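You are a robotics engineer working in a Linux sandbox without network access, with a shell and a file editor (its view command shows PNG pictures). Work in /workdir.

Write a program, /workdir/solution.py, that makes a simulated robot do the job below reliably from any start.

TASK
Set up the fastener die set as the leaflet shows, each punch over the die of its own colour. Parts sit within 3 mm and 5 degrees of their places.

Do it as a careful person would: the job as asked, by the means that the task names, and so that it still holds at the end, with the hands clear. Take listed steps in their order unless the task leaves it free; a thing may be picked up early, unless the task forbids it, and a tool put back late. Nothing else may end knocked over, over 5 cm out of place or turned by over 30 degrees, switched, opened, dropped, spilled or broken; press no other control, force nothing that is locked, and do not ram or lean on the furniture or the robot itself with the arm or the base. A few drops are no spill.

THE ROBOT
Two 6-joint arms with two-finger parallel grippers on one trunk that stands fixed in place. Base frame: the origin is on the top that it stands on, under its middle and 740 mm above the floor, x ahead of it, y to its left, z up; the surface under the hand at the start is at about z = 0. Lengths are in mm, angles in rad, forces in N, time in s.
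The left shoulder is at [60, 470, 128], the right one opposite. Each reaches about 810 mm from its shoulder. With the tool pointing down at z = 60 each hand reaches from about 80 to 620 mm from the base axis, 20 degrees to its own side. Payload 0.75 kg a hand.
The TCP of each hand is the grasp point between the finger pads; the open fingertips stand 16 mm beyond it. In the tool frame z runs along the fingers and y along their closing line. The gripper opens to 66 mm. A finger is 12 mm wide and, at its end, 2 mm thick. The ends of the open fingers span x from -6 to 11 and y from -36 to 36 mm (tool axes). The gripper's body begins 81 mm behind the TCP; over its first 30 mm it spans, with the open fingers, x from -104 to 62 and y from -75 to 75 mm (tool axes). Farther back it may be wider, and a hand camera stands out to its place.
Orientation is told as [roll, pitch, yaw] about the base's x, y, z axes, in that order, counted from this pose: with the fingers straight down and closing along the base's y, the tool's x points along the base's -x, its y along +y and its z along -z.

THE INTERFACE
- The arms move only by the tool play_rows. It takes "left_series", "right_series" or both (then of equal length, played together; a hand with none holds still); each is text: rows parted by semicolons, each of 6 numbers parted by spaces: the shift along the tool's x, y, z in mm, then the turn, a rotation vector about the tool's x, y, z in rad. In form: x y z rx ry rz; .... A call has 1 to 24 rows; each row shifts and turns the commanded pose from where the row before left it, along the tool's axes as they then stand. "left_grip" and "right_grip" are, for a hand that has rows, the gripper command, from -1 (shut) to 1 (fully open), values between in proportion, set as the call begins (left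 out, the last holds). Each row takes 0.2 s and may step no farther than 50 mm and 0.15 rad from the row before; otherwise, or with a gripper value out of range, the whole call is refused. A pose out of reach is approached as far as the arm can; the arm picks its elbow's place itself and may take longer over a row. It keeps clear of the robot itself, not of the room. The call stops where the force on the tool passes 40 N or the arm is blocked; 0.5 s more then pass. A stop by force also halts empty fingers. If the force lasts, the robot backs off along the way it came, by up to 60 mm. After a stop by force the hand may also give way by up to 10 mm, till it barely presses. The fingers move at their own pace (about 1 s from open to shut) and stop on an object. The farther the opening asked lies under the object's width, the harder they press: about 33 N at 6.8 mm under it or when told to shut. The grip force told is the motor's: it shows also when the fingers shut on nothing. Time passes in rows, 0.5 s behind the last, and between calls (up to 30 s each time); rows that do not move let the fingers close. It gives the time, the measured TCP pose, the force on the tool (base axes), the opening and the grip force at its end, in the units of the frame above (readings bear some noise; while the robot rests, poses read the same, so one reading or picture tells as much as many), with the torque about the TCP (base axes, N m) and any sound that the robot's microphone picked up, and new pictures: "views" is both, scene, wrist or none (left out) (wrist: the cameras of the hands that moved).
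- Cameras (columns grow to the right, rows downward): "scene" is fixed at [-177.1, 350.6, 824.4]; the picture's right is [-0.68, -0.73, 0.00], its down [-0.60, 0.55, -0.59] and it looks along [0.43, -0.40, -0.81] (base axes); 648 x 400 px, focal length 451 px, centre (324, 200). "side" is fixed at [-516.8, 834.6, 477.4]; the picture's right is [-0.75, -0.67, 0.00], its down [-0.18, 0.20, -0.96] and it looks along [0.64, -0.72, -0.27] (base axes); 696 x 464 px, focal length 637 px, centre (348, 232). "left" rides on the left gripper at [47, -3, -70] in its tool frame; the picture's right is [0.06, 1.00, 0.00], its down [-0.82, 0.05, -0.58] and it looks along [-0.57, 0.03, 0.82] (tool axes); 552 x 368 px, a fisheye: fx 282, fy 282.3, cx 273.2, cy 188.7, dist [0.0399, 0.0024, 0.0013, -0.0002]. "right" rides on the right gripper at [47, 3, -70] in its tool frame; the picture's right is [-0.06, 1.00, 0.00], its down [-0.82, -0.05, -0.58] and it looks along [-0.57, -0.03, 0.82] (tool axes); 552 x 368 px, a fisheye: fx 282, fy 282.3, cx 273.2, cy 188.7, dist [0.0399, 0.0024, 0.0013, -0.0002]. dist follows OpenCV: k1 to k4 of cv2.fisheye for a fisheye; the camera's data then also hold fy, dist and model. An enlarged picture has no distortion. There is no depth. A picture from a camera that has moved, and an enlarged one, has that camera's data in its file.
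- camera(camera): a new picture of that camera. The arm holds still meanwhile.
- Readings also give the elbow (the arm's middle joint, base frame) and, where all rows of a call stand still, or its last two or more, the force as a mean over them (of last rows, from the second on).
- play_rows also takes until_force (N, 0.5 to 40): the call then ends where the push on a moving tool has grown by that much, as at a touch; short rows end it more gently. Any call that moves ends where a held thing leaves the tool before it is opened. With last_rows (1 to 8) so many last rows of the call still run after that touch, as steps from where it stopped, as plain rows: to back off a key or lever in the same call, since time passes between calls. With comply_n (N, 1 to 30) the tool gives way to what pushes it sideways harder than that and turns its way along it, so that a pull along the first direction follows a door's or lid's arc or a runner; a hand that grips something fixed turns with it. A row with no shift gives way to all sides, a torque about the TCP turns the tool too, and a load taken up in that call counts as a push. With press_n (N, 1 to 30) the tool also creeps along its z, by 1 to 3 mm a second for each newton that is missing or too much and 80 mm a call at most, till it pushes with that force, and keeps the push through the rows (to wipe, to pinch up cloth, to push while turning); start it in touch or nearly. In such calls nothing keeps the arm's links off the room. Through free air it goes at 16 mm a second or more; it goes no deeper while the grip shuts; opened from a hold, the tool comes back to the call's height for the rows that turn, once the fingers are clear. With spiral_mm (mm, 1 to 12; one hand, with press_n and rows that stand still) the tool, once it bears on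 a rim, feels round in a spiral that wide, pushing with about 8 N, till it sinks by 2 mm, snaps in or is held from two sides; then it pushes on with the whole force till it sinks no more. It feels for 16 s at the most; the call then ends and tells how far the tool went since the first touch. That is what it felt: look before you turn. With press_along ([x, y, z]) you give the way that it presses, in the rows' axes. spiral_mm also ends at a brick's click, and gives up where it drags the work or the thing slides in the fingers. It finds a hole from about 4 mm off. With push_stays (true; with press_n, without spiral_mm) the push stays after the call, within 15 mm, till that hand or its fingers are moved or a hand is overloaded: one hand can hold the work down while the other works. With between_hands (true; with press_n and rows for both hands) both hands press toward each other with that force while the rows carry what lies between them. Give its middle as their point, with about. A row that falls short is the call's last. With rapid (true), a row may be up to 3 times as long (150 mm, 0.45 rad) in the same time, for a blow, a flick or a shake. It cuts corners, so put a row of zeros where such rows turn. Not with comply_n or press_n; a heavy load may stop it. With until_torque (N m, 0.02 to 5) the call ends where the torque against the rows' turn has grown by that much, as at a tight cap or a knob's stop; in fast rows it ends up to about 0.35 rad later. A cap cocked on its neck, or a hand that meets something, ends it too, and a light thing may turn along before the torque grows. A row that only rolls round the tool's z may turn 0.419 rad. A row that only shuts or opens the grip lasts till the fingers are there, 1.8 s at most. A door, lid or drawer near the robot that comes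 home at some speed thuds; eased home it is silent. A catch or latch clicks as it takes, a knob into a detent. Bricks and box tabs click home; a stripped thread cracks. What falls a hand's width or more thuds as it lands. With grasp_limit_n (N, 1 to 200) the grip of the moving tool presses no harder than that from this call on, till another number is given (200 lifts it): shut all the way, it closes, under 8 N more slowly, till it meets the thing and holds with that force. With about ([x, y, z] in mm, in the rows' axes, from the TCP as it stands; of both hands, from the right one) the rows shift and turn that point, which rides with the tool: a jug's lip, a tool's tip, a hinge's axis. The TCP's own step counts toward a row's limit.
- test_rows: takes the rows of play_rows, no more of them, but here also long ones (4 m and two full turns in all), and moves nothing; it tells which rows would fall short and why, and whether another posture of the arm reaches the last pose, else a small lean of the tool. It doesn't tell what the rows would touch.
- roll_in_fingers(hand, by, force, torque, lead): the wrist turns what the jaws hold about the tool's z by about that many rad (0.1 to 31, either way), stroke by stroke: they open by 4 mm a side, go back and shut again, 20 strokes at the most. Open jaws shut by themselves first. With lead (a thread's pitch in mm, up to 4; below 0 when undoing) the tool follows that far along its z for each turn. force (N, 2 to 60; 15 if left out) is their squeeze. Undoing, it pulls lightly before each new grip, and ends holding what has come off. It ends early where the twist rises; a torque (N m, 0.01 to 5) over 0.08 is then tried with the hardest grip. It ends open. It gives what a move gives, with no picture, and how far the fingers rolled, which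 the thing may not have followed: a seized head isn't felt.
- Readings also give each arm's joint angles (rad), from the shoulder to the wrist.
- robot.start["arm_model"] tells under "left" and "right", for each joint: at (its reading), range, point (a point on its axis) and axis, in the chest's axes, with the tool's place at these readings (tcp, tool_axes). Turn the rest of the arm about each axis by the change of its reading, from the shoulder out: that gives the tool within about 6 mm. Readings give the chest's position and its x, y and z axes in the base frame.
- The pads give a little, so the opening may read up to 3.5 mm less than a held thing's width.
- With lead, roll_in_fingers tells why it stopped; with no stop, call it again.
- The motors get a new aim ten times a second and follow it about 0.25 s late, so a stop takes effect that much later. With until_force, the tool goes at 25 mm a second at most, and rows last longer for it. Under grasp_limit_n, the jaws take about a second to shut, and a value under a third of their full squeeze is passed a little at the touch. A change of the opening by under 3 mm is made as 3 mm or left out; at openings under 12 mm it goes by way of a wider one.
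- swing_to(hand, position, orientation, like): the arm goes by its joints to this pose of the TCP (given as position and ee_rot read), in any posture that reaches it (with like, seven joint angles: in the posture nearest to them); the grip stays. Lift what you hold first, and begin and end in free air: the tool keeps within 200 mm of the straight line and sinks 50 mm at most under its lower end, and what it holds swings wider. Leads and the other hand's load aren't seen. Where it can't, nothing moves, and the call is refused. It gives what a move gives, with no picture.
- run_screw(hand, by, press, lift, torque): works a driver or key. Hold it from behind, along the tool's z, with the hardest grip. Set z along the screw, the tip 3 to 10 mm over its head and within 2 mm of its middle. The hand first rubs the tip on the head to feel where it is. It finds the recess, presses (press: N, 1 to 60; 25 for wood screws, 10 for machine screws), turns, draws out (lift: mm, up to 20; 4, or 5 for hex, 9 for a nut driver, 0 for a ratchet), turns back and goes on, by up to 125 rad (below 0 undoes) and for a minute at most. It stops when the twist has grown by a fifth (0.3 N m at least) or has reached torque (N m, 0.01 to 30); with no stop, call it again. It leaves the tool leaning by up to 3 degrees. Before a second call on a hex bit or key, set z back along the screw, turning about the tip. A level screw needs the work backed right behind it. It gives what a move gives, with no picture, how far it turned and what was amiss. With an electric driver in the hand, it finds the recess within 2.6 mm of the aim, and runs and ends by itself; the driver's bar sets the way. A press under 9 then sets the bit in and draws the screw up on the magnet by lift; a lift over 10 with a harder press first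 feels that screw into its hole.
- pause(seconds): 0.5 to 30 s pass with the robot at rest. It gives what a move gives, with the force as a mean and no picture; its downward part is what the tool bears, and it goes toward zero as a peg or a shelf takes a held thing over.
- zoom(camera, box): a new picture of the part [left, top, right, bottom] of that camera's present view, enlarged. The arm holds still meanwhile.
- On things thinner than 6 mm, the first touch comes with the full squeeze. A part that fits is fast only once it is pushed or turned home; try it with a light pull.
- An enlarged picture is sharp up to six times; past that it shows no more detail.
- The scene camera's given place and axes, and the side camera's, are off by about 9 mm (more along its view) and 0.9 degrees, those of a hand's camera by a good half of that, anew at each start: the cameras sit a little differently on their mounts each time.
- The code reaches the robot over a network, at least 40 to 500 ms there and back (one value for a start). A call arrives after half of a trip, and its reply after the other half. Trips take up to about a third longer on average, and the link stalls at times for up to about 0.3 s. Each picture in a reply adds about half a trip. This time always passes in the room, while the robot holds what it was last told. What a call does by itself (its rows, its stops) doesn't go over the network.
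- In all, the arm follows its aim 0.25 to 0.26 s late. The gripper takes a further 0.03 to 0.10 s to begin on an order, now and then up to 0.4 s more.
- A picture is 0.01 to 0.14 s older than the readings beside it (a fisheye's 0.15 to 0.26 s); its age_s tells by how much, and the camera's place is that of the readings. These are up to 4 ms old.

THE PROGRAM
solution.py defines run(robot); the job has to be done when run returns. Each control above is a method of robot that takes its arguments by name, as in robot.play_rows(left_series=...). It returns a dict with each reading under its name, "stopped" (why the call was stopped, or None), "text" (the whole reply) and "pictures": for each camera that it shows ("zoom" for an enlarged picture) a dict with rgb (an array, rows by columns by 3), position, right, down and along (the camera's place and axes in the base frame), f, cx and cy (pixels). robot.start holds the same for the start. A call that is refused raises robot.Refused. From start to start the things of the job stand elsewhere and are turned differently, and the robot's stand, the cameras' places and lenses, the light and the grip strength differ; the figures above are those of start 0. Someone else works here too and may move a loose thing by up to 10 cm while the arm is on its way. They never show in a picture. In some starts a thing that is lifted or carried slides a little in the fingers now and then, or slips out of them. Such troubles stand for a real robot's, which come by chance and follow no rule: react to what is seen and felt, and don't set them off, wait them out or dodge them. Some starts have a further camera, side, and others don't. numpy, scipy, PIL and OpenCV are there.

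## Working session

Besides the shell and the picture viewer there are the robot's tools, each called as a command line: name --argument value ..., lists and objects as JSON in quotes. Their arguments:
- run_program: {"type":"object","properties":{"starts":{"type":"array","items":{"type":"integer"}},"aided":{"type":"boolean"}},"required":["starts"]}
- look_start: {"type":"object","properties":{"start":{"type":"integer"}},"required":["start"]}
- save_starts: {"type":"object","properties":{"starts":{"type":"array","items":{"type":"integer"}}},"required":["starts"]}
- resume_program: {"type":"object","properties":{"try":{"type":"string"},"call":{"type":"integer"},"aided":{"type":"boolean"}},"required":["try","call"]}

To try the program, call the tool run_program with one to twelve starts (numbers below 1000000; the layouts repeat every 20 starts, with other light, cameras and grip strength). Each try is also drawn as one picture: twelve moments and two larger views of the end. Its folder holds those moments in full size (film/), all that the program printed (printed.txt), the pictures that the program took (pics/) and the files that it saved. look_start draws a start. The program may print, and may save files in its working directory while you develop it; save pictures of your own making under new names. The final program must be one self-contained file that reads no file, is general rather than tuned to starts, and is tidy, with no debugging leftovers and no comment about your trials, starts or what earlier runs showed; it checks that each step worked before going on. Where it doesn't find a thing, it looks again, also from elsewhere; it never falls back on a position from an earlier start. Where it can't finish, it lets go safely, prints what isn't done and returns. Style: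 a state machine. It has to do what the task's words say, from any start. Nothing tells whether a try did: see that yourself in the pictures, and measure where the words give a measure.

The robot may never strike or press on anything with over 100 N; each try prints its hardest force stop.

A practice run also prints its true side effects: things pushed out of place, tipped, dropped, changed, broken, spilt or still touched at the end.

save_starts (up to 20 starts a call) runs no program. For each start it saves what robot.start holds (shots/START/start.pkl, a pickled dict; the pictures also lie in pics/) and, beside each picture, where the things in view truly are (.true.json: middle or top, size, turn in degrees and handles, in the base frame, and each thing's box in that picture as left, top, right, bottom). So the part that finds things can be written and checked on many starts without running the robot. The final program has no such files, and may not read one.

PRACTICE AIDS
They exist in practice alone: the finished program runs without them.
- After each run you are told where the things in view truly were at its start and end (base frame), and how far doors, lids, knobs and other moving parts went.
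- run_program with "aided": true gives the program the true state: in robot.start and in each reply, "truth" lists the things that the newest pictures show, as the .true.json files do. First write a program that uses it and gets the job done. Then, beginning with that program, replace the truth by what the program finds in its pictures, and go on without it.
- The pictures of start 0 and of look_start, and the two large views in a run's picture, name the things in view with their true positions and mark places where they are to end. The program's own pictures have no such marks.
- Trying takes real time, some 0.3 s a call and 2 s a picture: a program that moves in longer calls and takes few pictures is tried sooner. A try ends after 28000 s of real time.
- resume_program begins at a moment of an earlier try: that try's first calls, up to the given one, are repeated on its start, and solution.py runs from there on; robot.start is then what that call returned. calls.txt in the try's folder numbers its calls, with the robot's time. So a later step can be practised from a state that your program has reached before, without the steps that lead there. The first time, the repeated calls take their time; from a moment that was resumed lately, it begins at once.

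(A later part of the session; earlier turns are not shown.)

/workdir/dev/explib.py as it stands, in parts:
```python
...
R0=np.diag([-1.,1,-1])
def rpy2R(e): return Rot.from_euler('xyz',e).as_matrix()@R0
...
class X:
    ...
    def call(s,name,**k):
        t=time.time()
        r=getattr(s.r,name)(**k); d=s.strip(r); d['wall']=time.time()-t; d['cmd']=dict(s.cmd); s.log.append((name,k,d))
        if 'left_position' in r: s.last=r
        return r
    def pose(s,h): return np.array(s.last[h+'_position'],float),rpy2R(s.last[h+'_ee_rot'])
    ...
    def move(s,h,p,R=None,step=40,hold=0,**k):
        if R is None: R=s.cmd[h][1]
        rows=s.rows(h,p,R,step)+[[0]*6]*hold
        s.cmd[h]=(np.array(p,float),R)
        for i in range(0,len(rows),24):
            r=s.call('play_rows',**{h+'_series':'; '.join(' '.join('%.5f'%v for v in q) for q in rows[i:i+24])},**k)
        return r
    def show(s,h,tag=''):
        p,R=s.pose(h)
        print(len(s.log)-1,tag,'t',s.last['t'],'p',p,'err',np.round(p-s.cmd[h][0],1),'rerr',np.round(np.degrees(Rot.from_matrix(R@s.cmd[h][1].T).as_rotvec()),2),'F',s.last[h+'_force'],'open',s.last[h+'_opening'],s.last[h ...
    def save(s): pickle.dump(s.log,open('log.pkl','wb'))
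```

View /workdir/tmp/m0.png

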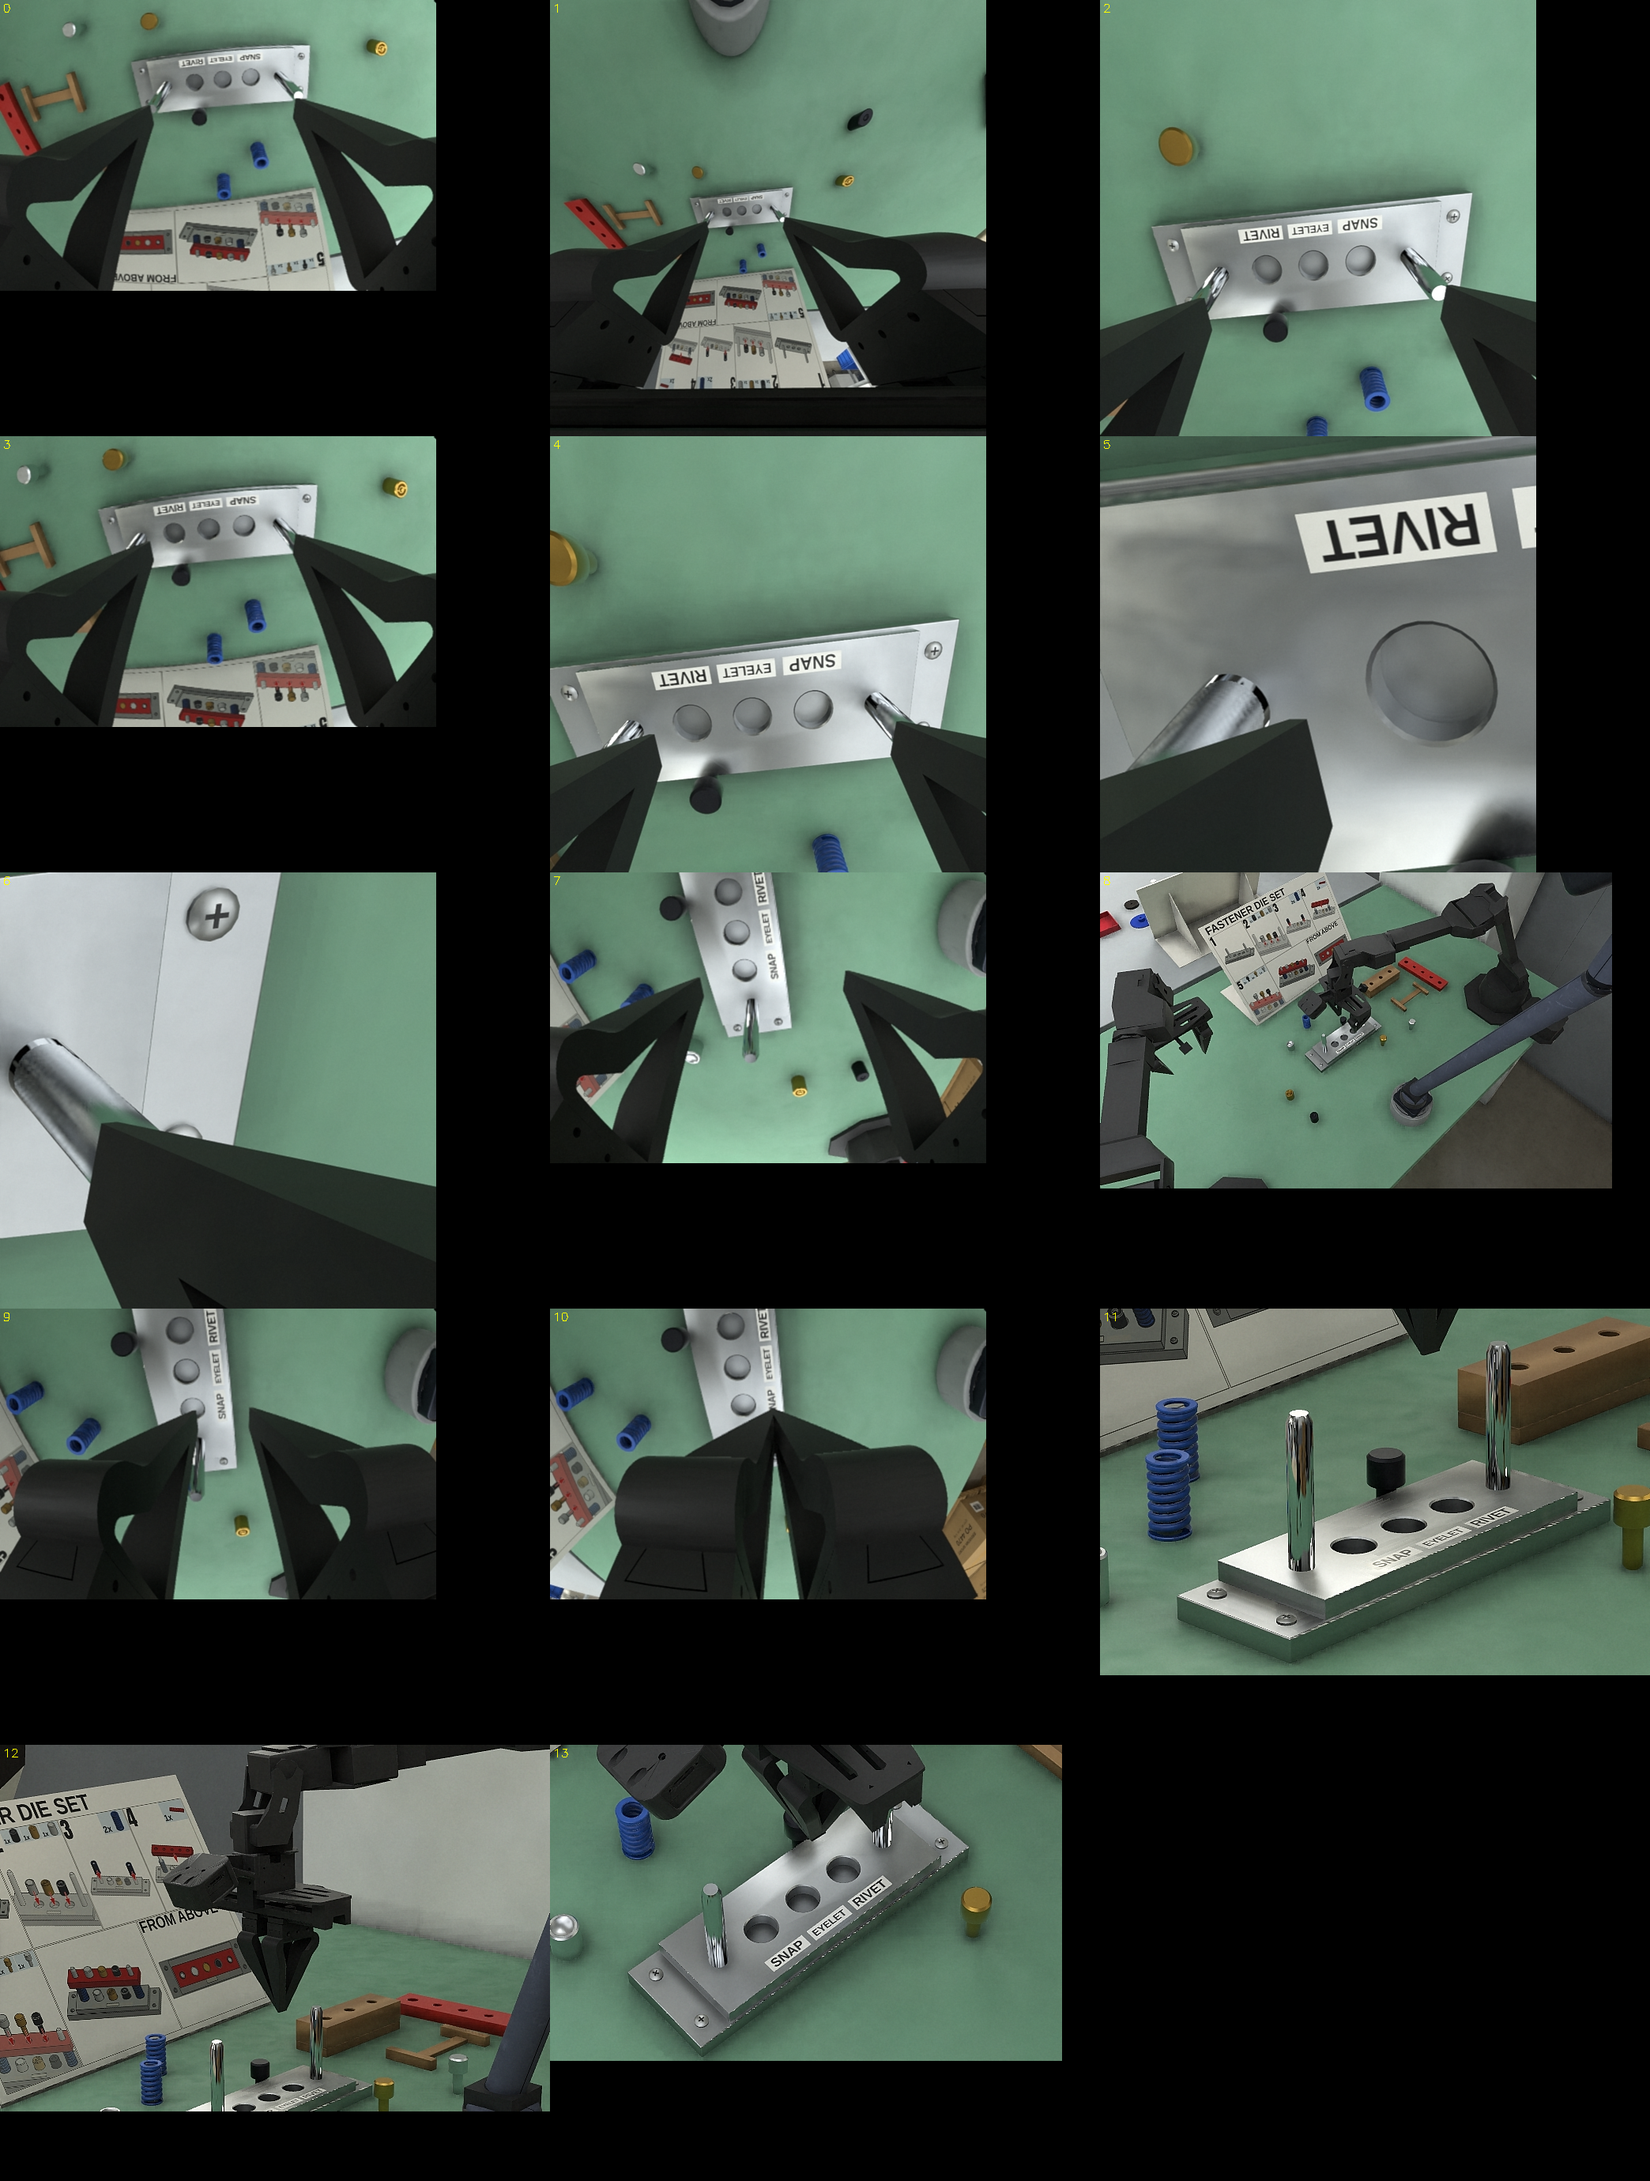

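```bash
cd /workdir; ls runs/003_start0/pics; for f in runs/003_start0/pics/*zoom.json; do echo $f; cat $f; echo; done; python3 -c "
import pickle,numpy as np
L=pickle.load(open('runs/003_start0/log.pkl','rb'))
for i in list(range(10,30))+[86,87,88]:
    d=L[i][2]
    if 'right_position' in d: print(i,d['right_joint angles'],d['right_elbow'],d['right_torque'],d['chest position'])
"
```

```text
000_left.json
000_left.png
000_right.json
000_right.png
000_scene.json
000_scene.png
000_side.json
000_side.png
005_right.json
005_right.png
009_zoom.json
009_zoom.png
010_zoom.json
010_zoom.png
011_right.json
011_right.png
013_zoom.json
013_zoom.png
014_zoom.json
014_zoom.png
015_zoom.json
015_zoom.png
098_right.json
098_right.png
098_scene.json
098_scene.png
099_right.json
099_right.png
100_right.json
100_right.png
101_zoom.json
101_zoom.png
102_zoom.json
102_zoom.png
103_zoom.json
103_zoom.png
runs/003_start0/pics/009_zoom.json
{"position": [183.0, 0.2, 269.7], "right": [0.0545, 0.9985, -0.0042], "down": [0.8165, -0.0422, 0.5757], "along": [0.5747, -0.0348, -0.8177], "f": 144.3, "cx": 242.3, "cy": 309.3, "age_s": 0.211}
runs/003_start0/pics/010_zoom.json
{"position": [183.0, 0.2, 269.7], "right": [0.0545, 0.9985, -0.0042], "down": [0.8165, -0.0422, 0.5757], "along": [0.5747, -0.0348, -0.8177], "f": 448.0, "cx": 269.2, "cy": 468.7, "age_s": 0.188}
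runs/003_start0/pics/013_zoom.json
{"position": [192.5, 3.1, 206.0], "right": [0.0567, 0.9983, 0.0108], "down": [0.8135, -0.0524, 0.5792], "along": [0.5788, -0.0241, -0.8152], "f": 448.0, "cx": 269.2, "cy": 468.7, "age_s": 0.212}
runs/003_start0/pics/014_zoom.json
{"position": [192.5, 3.1, 205.9], "right": [0.0567, 0.9983, 0.0107], "down": [0.8136, -0.0523, 0.5791], "along": [0.5787, -0.0242, -0.8152], "f": 1492.2, "cx": 718.5, "cy": 664.1, "age_s": 0.19}
runs/003_start0/pics/015_zoom.json
{"position": [192.5, 3.1, 205.8], "right": [0.0566, 0.9983, 0.0107], "down": [0.8136, -0.0523, 0.5791], "along": [0.5787, -0.0242, -0.8152], "f": 1318.6, "cx": -369.0, "cy": 635.2, "age_s": 0.201}
runs/003_start0/pics/101_zoom.json
{"position": [-516.8, 834.6, 477.4], "right": [-0.7469, -0.665, 0.0], "down": [-0.1796, 0.2017, -0.9628], "along": [0.6403, -0.7191, -0.2701], "f": 3286.2, "cx": 440.8, "cy": -41.2, "age_s": 0.015}
runs/003_start0/pics/102_zoom.json
{"position": [-516.8, 834.6, 477.4], "right": [-0.7469, -0.665, 0.0], "down": [-0.1796, 0.2017, -0.9628], "along": [0.6403, -0.7191, -0.2701], "f": 1643.1, "cx": 368.6, "cy": 288.7, "age_s": 0.015}
runs/003_start0/pics/103_zoom.json
{"position": [-177.1, 350.6, 824.4], "right": [-0.6788, -0.7343, 0.0], "down": [-0.5951, 0.5501, -0.5858], "along": [0.4302, -0.3977, -0.8104], "f": 2003.0, "cx": 386.2, "cy": 155.6, "age_s": 0.02}
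10 [1.206, 0.527, 0.0, 1.112, -0.002, 1.492, 1.201] [132.1, -281.0, 356.9] [-0.03, 0.05, -0.08] [-0.1, -0.0, 127.8]
14 [1.206, 0.527, 0.0, 1.114, -0.002, 1.489, 1.201] [132.1, -281.0, 356.9] [-0.08, 0.09, -0.09] [-0.1, -0.0, 127.8]
15 [1.206, 0.532, 0.0, 1.114, -0.002, 1.489, 1.199] [133.1, -280.0, 356.0] [-0.05, 0.04, -0.08] [-0.1, -0.0, 127.8]
16 [1.206, 0.532, 0.0, 1.114, -0.002, 1.489, 1.199] [133.1, -280.0, 356.0] [-0.04, 0.07, -0.07] [-0.1, -0.0, 127.8]
17 [1.203, 0.534, 0.0, 1.114, -0.002, 1.489, 1.197] [133.1, -280.0, 356.0] [0.02, 0.02, -0.09] [-0.1, -0.0, 127.8]
18 [1.201, 0.536, 0.0, 1.114, -0.002, 1.491, 1.196] [133.8, -279.0, 355.9] [0.1, 0.02, -0.08] [-0.1, -0.0, 127.8]
19 [1.199, 0.538, 0.0, 1.112, -0.002, 1.492, 1.194] [134.2, -278.8, 355.0] [0.1, 0.0, -0.05] [-0.1, -0.0, 127.8]
20 [1.197, 0.538, 0.0, 1.112, -0.002, 1.492, 1.192] [135.0, -278.9, 354.9] [-0.02, 0.04, -0.07] [-0.1, -0.0, 127.8]
21 [1.197, 0.539, 0.0, 1.112, -0.002, 1.492, 1.192] [135.0, -278.9, 354.9] [-0.02, 0.08, -0.07] [-0.1, -0.0, 127.8]
22 [1.197, 0.539, 0.0, 1.112, -0.002, 1.492, 1.192] [135.0, -278.9, 354.9] [0.0, 0.03, -0.09] [-0.1, -0.0, 127.8]
23 [1.197, 0.539, 0.0, 1.11, -0.002, 1.492, 1.192] [135.0, -278.9, 354.9] [0.01, 0.07, -0.01] [-0.1, -0.0, 127.8]
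24 [1.197, 0.539, 0.0, 1.11, -0.002, 1.494, 1.192] [135.0, -278.9, 354.9] [0.09, 0.03, 0.02] [-0.1, -0.0, 127.8]
25 [1.197, 0.539, 0.0, 1.11, -0.002, 1.494, 1.192] [135.0, -278.9, 354.9] [0.06, 0.02, 0.05] [-0.1, -0.0, 127.8]
26 [1.197, 0.539, 0.0, 1.11, -0.002, 1.491, 1.192] [135.0, -278.9, 354.9] [-0.07, 0.1, 0.06] [-0.1, -0.0, 127.8]
27 [1.197, 0.539, 0.0, 1.11, -0.002, 1.491, 1.194] [135.0, -278.9, 354.9] [-0.04, 0.08, 0.08] [-0.1, -0.0, 127.8]
28 [1.197, 0.539, 0.0, 1.112, -0.002, 1.487, 1.194] [135.0, -278.9, 354.9] [-0.07, 0.05, 0.1] [-0.1, -0.0, 127.8]
29 [1.201, 0.539, 0.0, 1.115, -0.002, 1.487, 1.197] [133.9, -279.0, 355.0] [-0.06, 0.04, 0.07] [-0.1, -0.0, 127.8]
86 [1.208, 0.541, 0.0, 1.121, -0.003, 1.484, -0.358] [133.0, -278.0, 354.9] [0.04, -0.03, -0.08] [-0.1, -0.0, 127.8]
87 [1.208, 0.541, 0.0, 1.119, -0.005, 1.494, -0.365] [133.0, -278.0, 354.9] [0.12, 0.04, -0.01] [-0.1, -0.0, 127.8]
88 [1.208, 0.541, 0.0, 1.121, -0.005, 1.482, -0.365] [133.0, -278.0, 354.9] [-0.18, -0.03, -0.06] [-0.1, -0.0, 127.8]
```

```bash
cd /workdir; cat > dev/cam.py <<'E'
import numpy as np, cv2, json
class Cam:
    def __init__(s,fn):
        d=json.load(open(fn.replace('.png','.json'))); s.d=d
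        s.im=cv2.imread(fn); s.p=np.array(d['position']); s.R=np.array([d['right'],d['down'],d['along']]).T
        u,_,v=np.linalg.svd(s.R); s.R=u@v
        s.f,s.c=d['f'],np.array([d['cx'],d['cy']])-0.5
    def proj(s,P):
        q=(np.asarray(P,float)-s.p)@s.R
        return q[...,:2]/q[...,2:]*s.f+s.c
    def ray(s,uv):
        uv=np.asarray(uv,float); n=(uv-s.c)/s.f
        return np.concatenate([n,np.ones(n.shape[:-1]+(1,))],-1)@s.R.T
    def atz(s,uv,z):
        d=s.ray(uv); return s.p+d*((z-s.p[2])/d[...,2:])
    def rect(s,c,yaw,z,w,h,k):
        X,Y=np.meshgrid((np.arange(w*k)-w*k/2)/k,-(np.arange(h*k)-h*k/2)/k)
        ca,sa=np.cos(yaw),np.sin(yaw)
        P=np.stack([c[0]+ca*X-sa*Y,c[1]+sa*X+ca*Y,X*0+z],-1)
        uv=s.proj(P).astype(np.float32)
        return cv2.remap(s.im,uv[...,0],uv[...,1],cv2.INTER_CUBIC)
def grid(im,k,step=10):
    h,w=im.shape[:2]
    for x in range(-200,201,step):
        u=int(w/2+x*k); cv2.line(im,(u,0),(u,12),(0,0,255)); cv2.putText(im,str(x),(u-10,24),0,0.35,(0,0,255))
        v=int(h/2-x*k); cv2.line(im,(0,v),(12,v),(0,0,255)); cv2.putText(im,str(x),(14,v+4),0,0.35,(0,0,255))
        for y in range(-200,201,step): cv2.circle(im,(u,int(h/2-y*k)),1,(0,0,255),-1)
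    return im
E
cat > tmp/a.py <<'E'
import sys; sys.path.insert(0,'dev')
from cam import *
c=Cam('runs/003_start0/pics/103_zoom.png'); s=Cam('runs/003_start0/pics/101_zoom.png')
cv2.imwrite('tmp/m0.png',np.vstack([cv2.resize(c.im[:, 60:560],None,fx=2.6,fy=2.6,interpolation=cv2.INTER_CUBIC)[150:],cv2.resize(s.im[20:,46:],None,fx=2,fy=2,interpolation=cv2.INTER_CUBIC)]))
E
python3 tmp/a.py
```

```text
(no output)
```

View /workdir/tmp/m0.png

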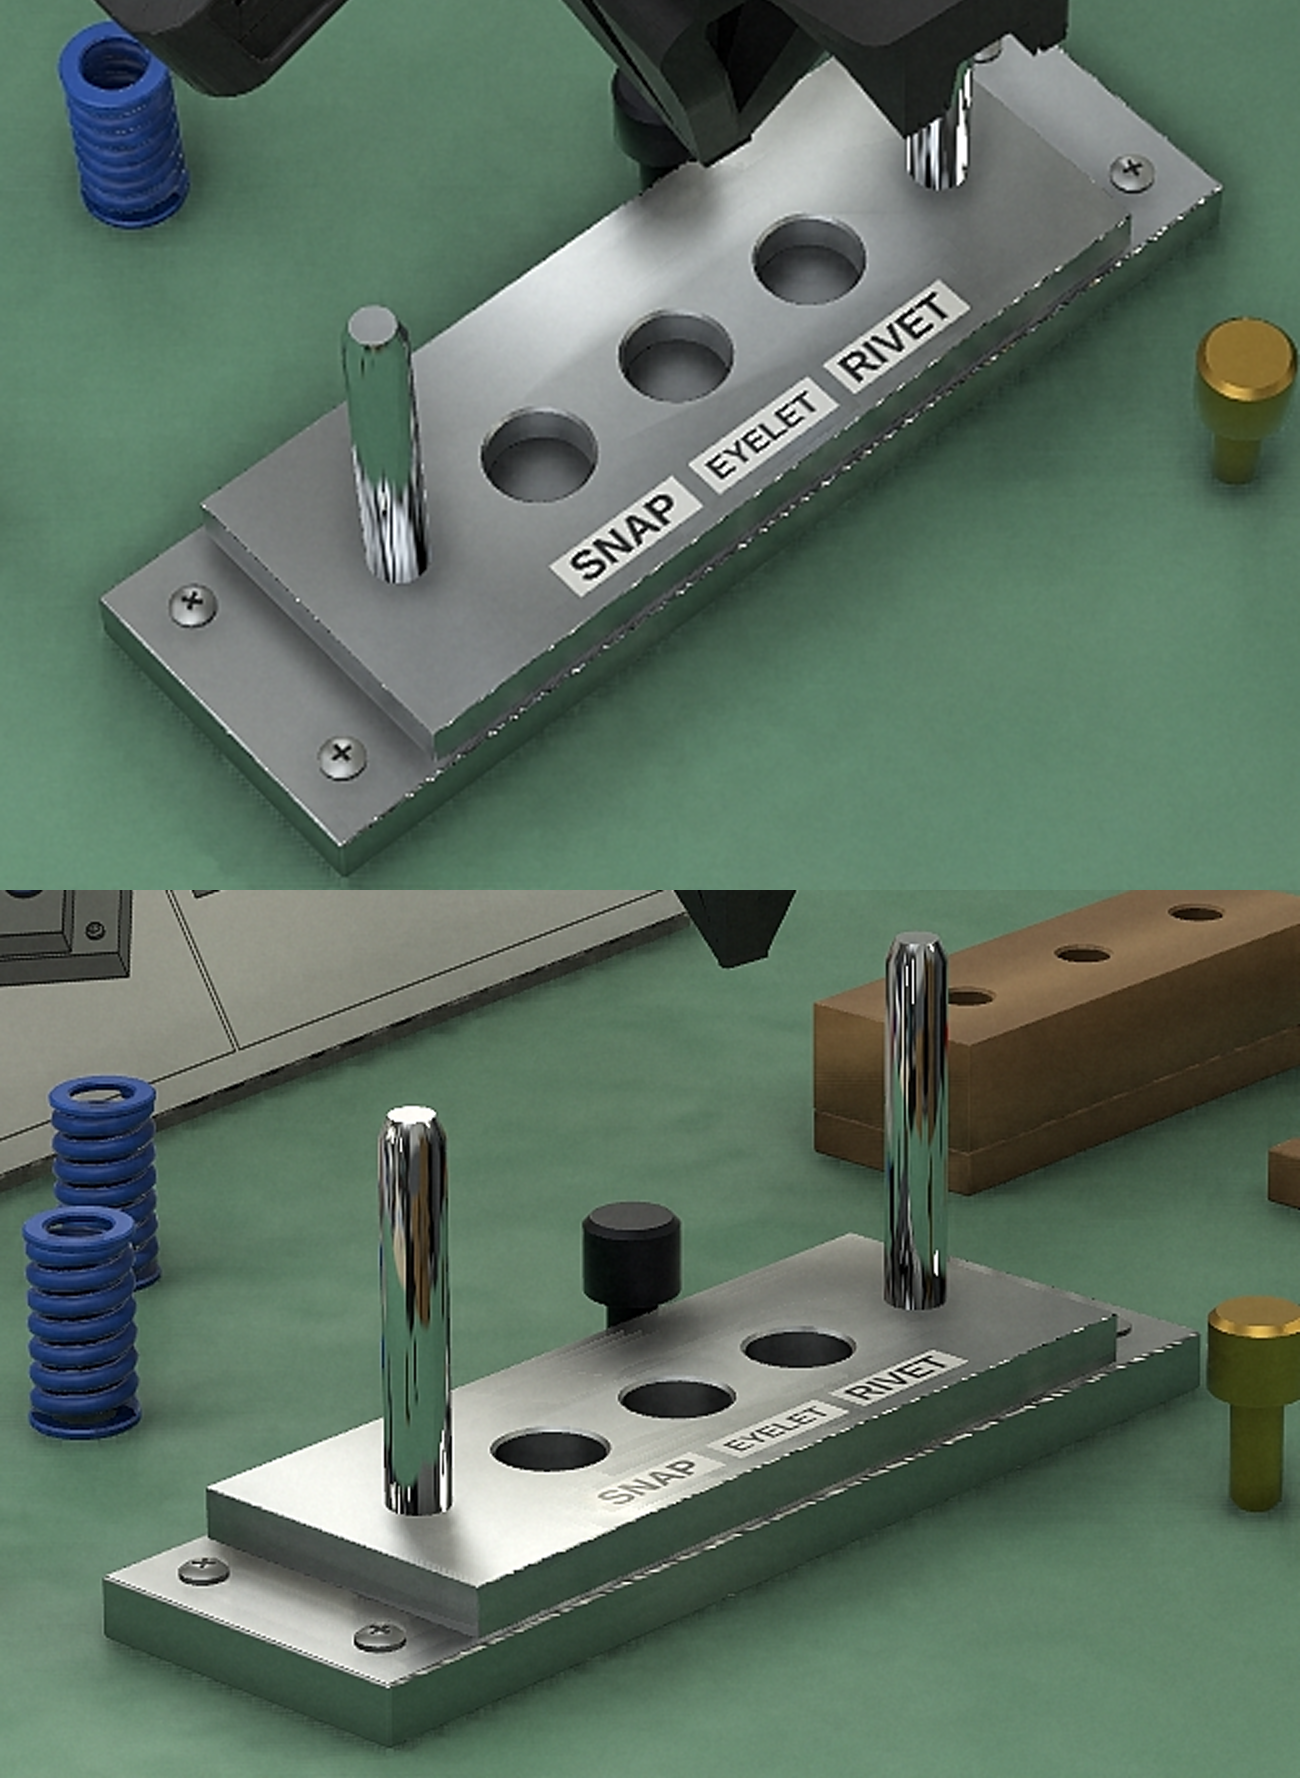

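```bash
cd /workdir; cat > tmp/a.py <<'E'
import sys; sys.path.insert(0,'dev')
from cam import *
from scipy.optimize import least_squares
from scipy.spatial.transform import Rotation as Rot
c=Cam('runs/003_start0/pics/103_zoom.png'); s=Cam('runs/003_start0/pics/101_zoom.png')
names='x y a L1 W1 h1 L2 W2 h2 sp P H lw lv1 lv2'.split(); x0=[250,0,-1.45,112,36,12,92,34,22,34,68,95,15,-17,-27]
def pts(x):
    X,Y,a,L1,W1,h1,L2,W2,h2,sp,P,H,lw,lv1,lv2=x[:15]
    B=lambda u,v,z:(X+np.cos(a)*u-np.sin(a)*v,Y+np.sin(a)*u+np.cos(a)*v,z)
    A=[(B(-L1,W1,h1),(102,599)),(B(-L1,-W1,h1),(343,846)),(B(L1,-W1,h1),(1221,188)),(B(-L1,-W1,0),(345,877)),(B(-L2,W2,h2),(202,504)),(B(-L2,-W2,h2),(434,731)),(B(L2,-W2,h2),(1131,213)),(B(-sp,0,h2),(540,455)),(B(0,0,h2),(676,356)),(B(sp,0,h2),(808,259)),(B(-P,0,H),(372,326)),
    (B(-sp-lw,lv1,h2),(549,571)),(B(-sp-lw,lv2,h2),(577,598)),(B(-sp+lw,lv2,h2),(701,503)),(B(-sp+lw,lv1,h2),(674,477)),(B(sp-lw,lv1,h2),(823,368)),(B(sp-lw,lv2,h2),(851,393)),(B(sp+lw,lv2,h2),(971,303)),(B(sp+lw,lv1,h2),(943,279)),((180,-82,38.5),(1247,353)),((375,33,40),(113,62))]
    S=[(B(-L1,W1,h1),(104,1579)),(B(-L1,-W1,h1),(389,1686)),(B(L1,-W1,h1),(1199,1334)),(B(-L1,-W1,0),(389,1747)),(B(-L1,W1,0),(104,1636)),(B(L1,-W1,0),(1199,1388)),(B(-L2,W2,h2),(207,1489)),(B(-L2,-W2,h2),(478,1585)),(B(L2,-W2,h2),(1116,1314)),(B(L2,W2,h2),(851,1234)),(B(-sp,0,h2),(551,1449)),(B(0,0,h2),(678,1397)),(B(sp,0,h2),(799,1347)),(B(-P,0,H),(412,1113)),(B(P,0,H),(915,938)),((302,-43,38.5),(631,1215)),((180,-82,38.5),(1256,1311)),((375,33,40),(78,1223)),((429,-23,40),(102,1092))]
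    return A,S
c0=[(k.p.copy(),k.R.copy()) for k in (c,s)]
def res(x):
    A,S=pts(x); r=[]
    for i,(k,L) in enumerate(((c,A),(s,S))):
        e=x[15+6*i:21+6*i]; k.p=c0[i][0]+e[:3]; k.R=Rot.from_rotvec(e[3:]).as_matrix()@c0[i][1]
        uv=np.array([l[1] for l in L],float)+.5
        uv=(uv+[0,150])/2.6+[60,0] if i==0 else (uv-[0,890])/2+[46,20]
        r+=list((k.proj([l[0] for l in L])-uv+.5).ravel()/0.6)+list(e[:3]/7)+list(e[3:]/0.01)
    return np.array(r)
o=least_squares(res,x0+[0]*12); print({n:round(v,2) for n,v in zip(names,o.x.tolist())},np.round(o.x[15:],3),np.std(o.fun))
A,S=pts(o.x)
def size(k,P,px,sc): return px/sc/k.f*((np.array(P)-k.p)@k.R[:,2])
print('socket',size(s,S[10][0],121,2),size(c,A[8][0],117,2.6),'post',size(s,S[13][0],69,2),'top',size(s,S[13][0],49,2),'head',size(s,S[15][0],99,2),'shank',size(s,S[16][0],54,2),'headh',size(s,S[16][0],1408-1326-3,2)/.93,'spring',size(s,S[17][0],112,2),size(c,A[-1][0],111,2.6),size(c,A[-1][0],67,2.6))
E
python3 tmp/a.py
```

```text
{'x': 259.86, 'y': -10.47, 'a': -1.57, 'L1': 111.37, 'W1': 35.55, 'h1': 11.09, 'L2': 87.62, 'W2': 33.63, 'h2': 21.61, 'sp': 34.12, 'P': 67.79, 'H': 94.75, 'lw': 15.47, 'lv1': -20.88, 'lv2': -28.71} [-5.876e+00  2.454e+00  5.094e+00 -1.000e-02 -4.000e-03  9.000e-03
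  4.341e+00 -8.952e+00 -8.067e+00  5.000e-03  2.000e-03 -1.000e-03] 0.6210779848256227
socket 21.960496934732642 22.234860418001652 post 12.057225403050484 top 8.5623774601373 head 19.024449064581525 shank 9.966422511057287 headh 15.677964523566818 spring 21.380680280359357 21.478988668270368 12.96479496192896
```

```bash
cd /workdir
cat >> dev/explib.py <<'E'
FISH=(282.,282.3,273.2,188.7,[0.0399,0.0024,0.0013,-0.0002])
def fishproj(q):
    q=np.asarray(q,float); r=np.hypot(q[...,0],q[...,1])+1e-9; t=np.arctan2(r,q[...,2]); k=FISH[4]
    d=t*(1+k[0]*t**2+k[1]*t**4+k[2]*t**6+k[3]*t**8)
    return np.stack([FISH[0]*d*q[...,0]/r+FISH[2],FISH[1]*d*q[...,1]/r+FISH[3]],-1)
def campose(x,h):
    st=x.r.start; pic=st['pictures'][h]; R=rpy2R(st[h+'_ee_rot']); p=np.array(st[h+'_position'])
    Rc=R.T@np.array([pic['right'],pic['down'],pic['along']]).T; pc=R.T@(np.array(pic['position'])-p)
    p,R=x.pose(h); return p+R@pc,R@Rc
def zoomat(x,h,P,m=20):
    p,R=campose(x,h); uv=fishproj((np.array(P,float).reshape(-1,3)-p)@R)
    b=np.r_[uv.min(0)-m,uv.max(0)+m]; b=np.clip(b,0,[548,364,552,368]); b[2:]=np.maximum(b[2:],b[:2]+4)
    return x.call('zoom',camera=h,box=[int(v) for v in b])
E
cat > dev/e2.py <<'E'
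def run(robot):
    x=X(robot); rng=np.random.default_rng(1)
    B=np.array([[260+a,-10+b,z] for a in(-36,36) for b in(-112,112) for z in (0,22)]+[[260,58,95],[260,-78,95]])
    for b in ([200,-100,340,40],[200,0,340,2]):
        try:
            r=x.call('zoom',camera='right',box=b); print(b,{k:v for k,v in r['pictures']['zoom'].items() if k in('f','cx','cy')})
        except robot.Refused as e: print(b,e)
    for h,sg in(('right',-1),('left',1)):
        o='left' if h=='right' else 'right'
        x.move(o,[300,-sg*400,280],R0)
        for k in range(36):
            far=k%2
            while 1:
                p=np.array([rng.uniform(170,380),sg*rng.uniform(-20,400 if far else 120),rng.uniform(135,260)])
                yaw=-sg*rng.uniform(-0.8,2.4)
                R=Rot.from_rotvec([*rng.normal(0,0.25 if k%3==0 else 0.03,2),0]).as_matrix()@rpy2R([0,0,yaw])
                pc=p+R@[47,0,-70]; d=R.T@(np.array([260,-10,22])-pc); d/=d[2]
                w=p-200*R[:,2]
                if abs(d[1])<0.7 and -0.55<d[0]<0.1 and np.linalg.norm(w-[60,470*sg,128])<590: break
            x.move(h,p,R,hold=2); x.show(h); x.call('pause',seconds=0.5)
            zoomat(x,h,B)
        p=np.array([260.,-10-sg*50+sg*40,135]); yaw=-sg*1.57
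        x.move(h,p,rpy2R([0,0,yaw]))
        for ax in range(4):
            for d in [1]*3+[-1]*6+[1]*3:
                if ax<3: p[ax]+=d*(3 if ax<2 else 6)
                else: yaw+=d*0.02
                x.move(h,p.copy(),rpy2R([0,0,yaw])); x.call('pause',seconds=0.5); zoomat(x,h,B)
        x.move(h,p+[0,0,100])
    x.save()
E
cat dev/explib.py dev/e2.py > solution.py
```

```text
(no output)
```

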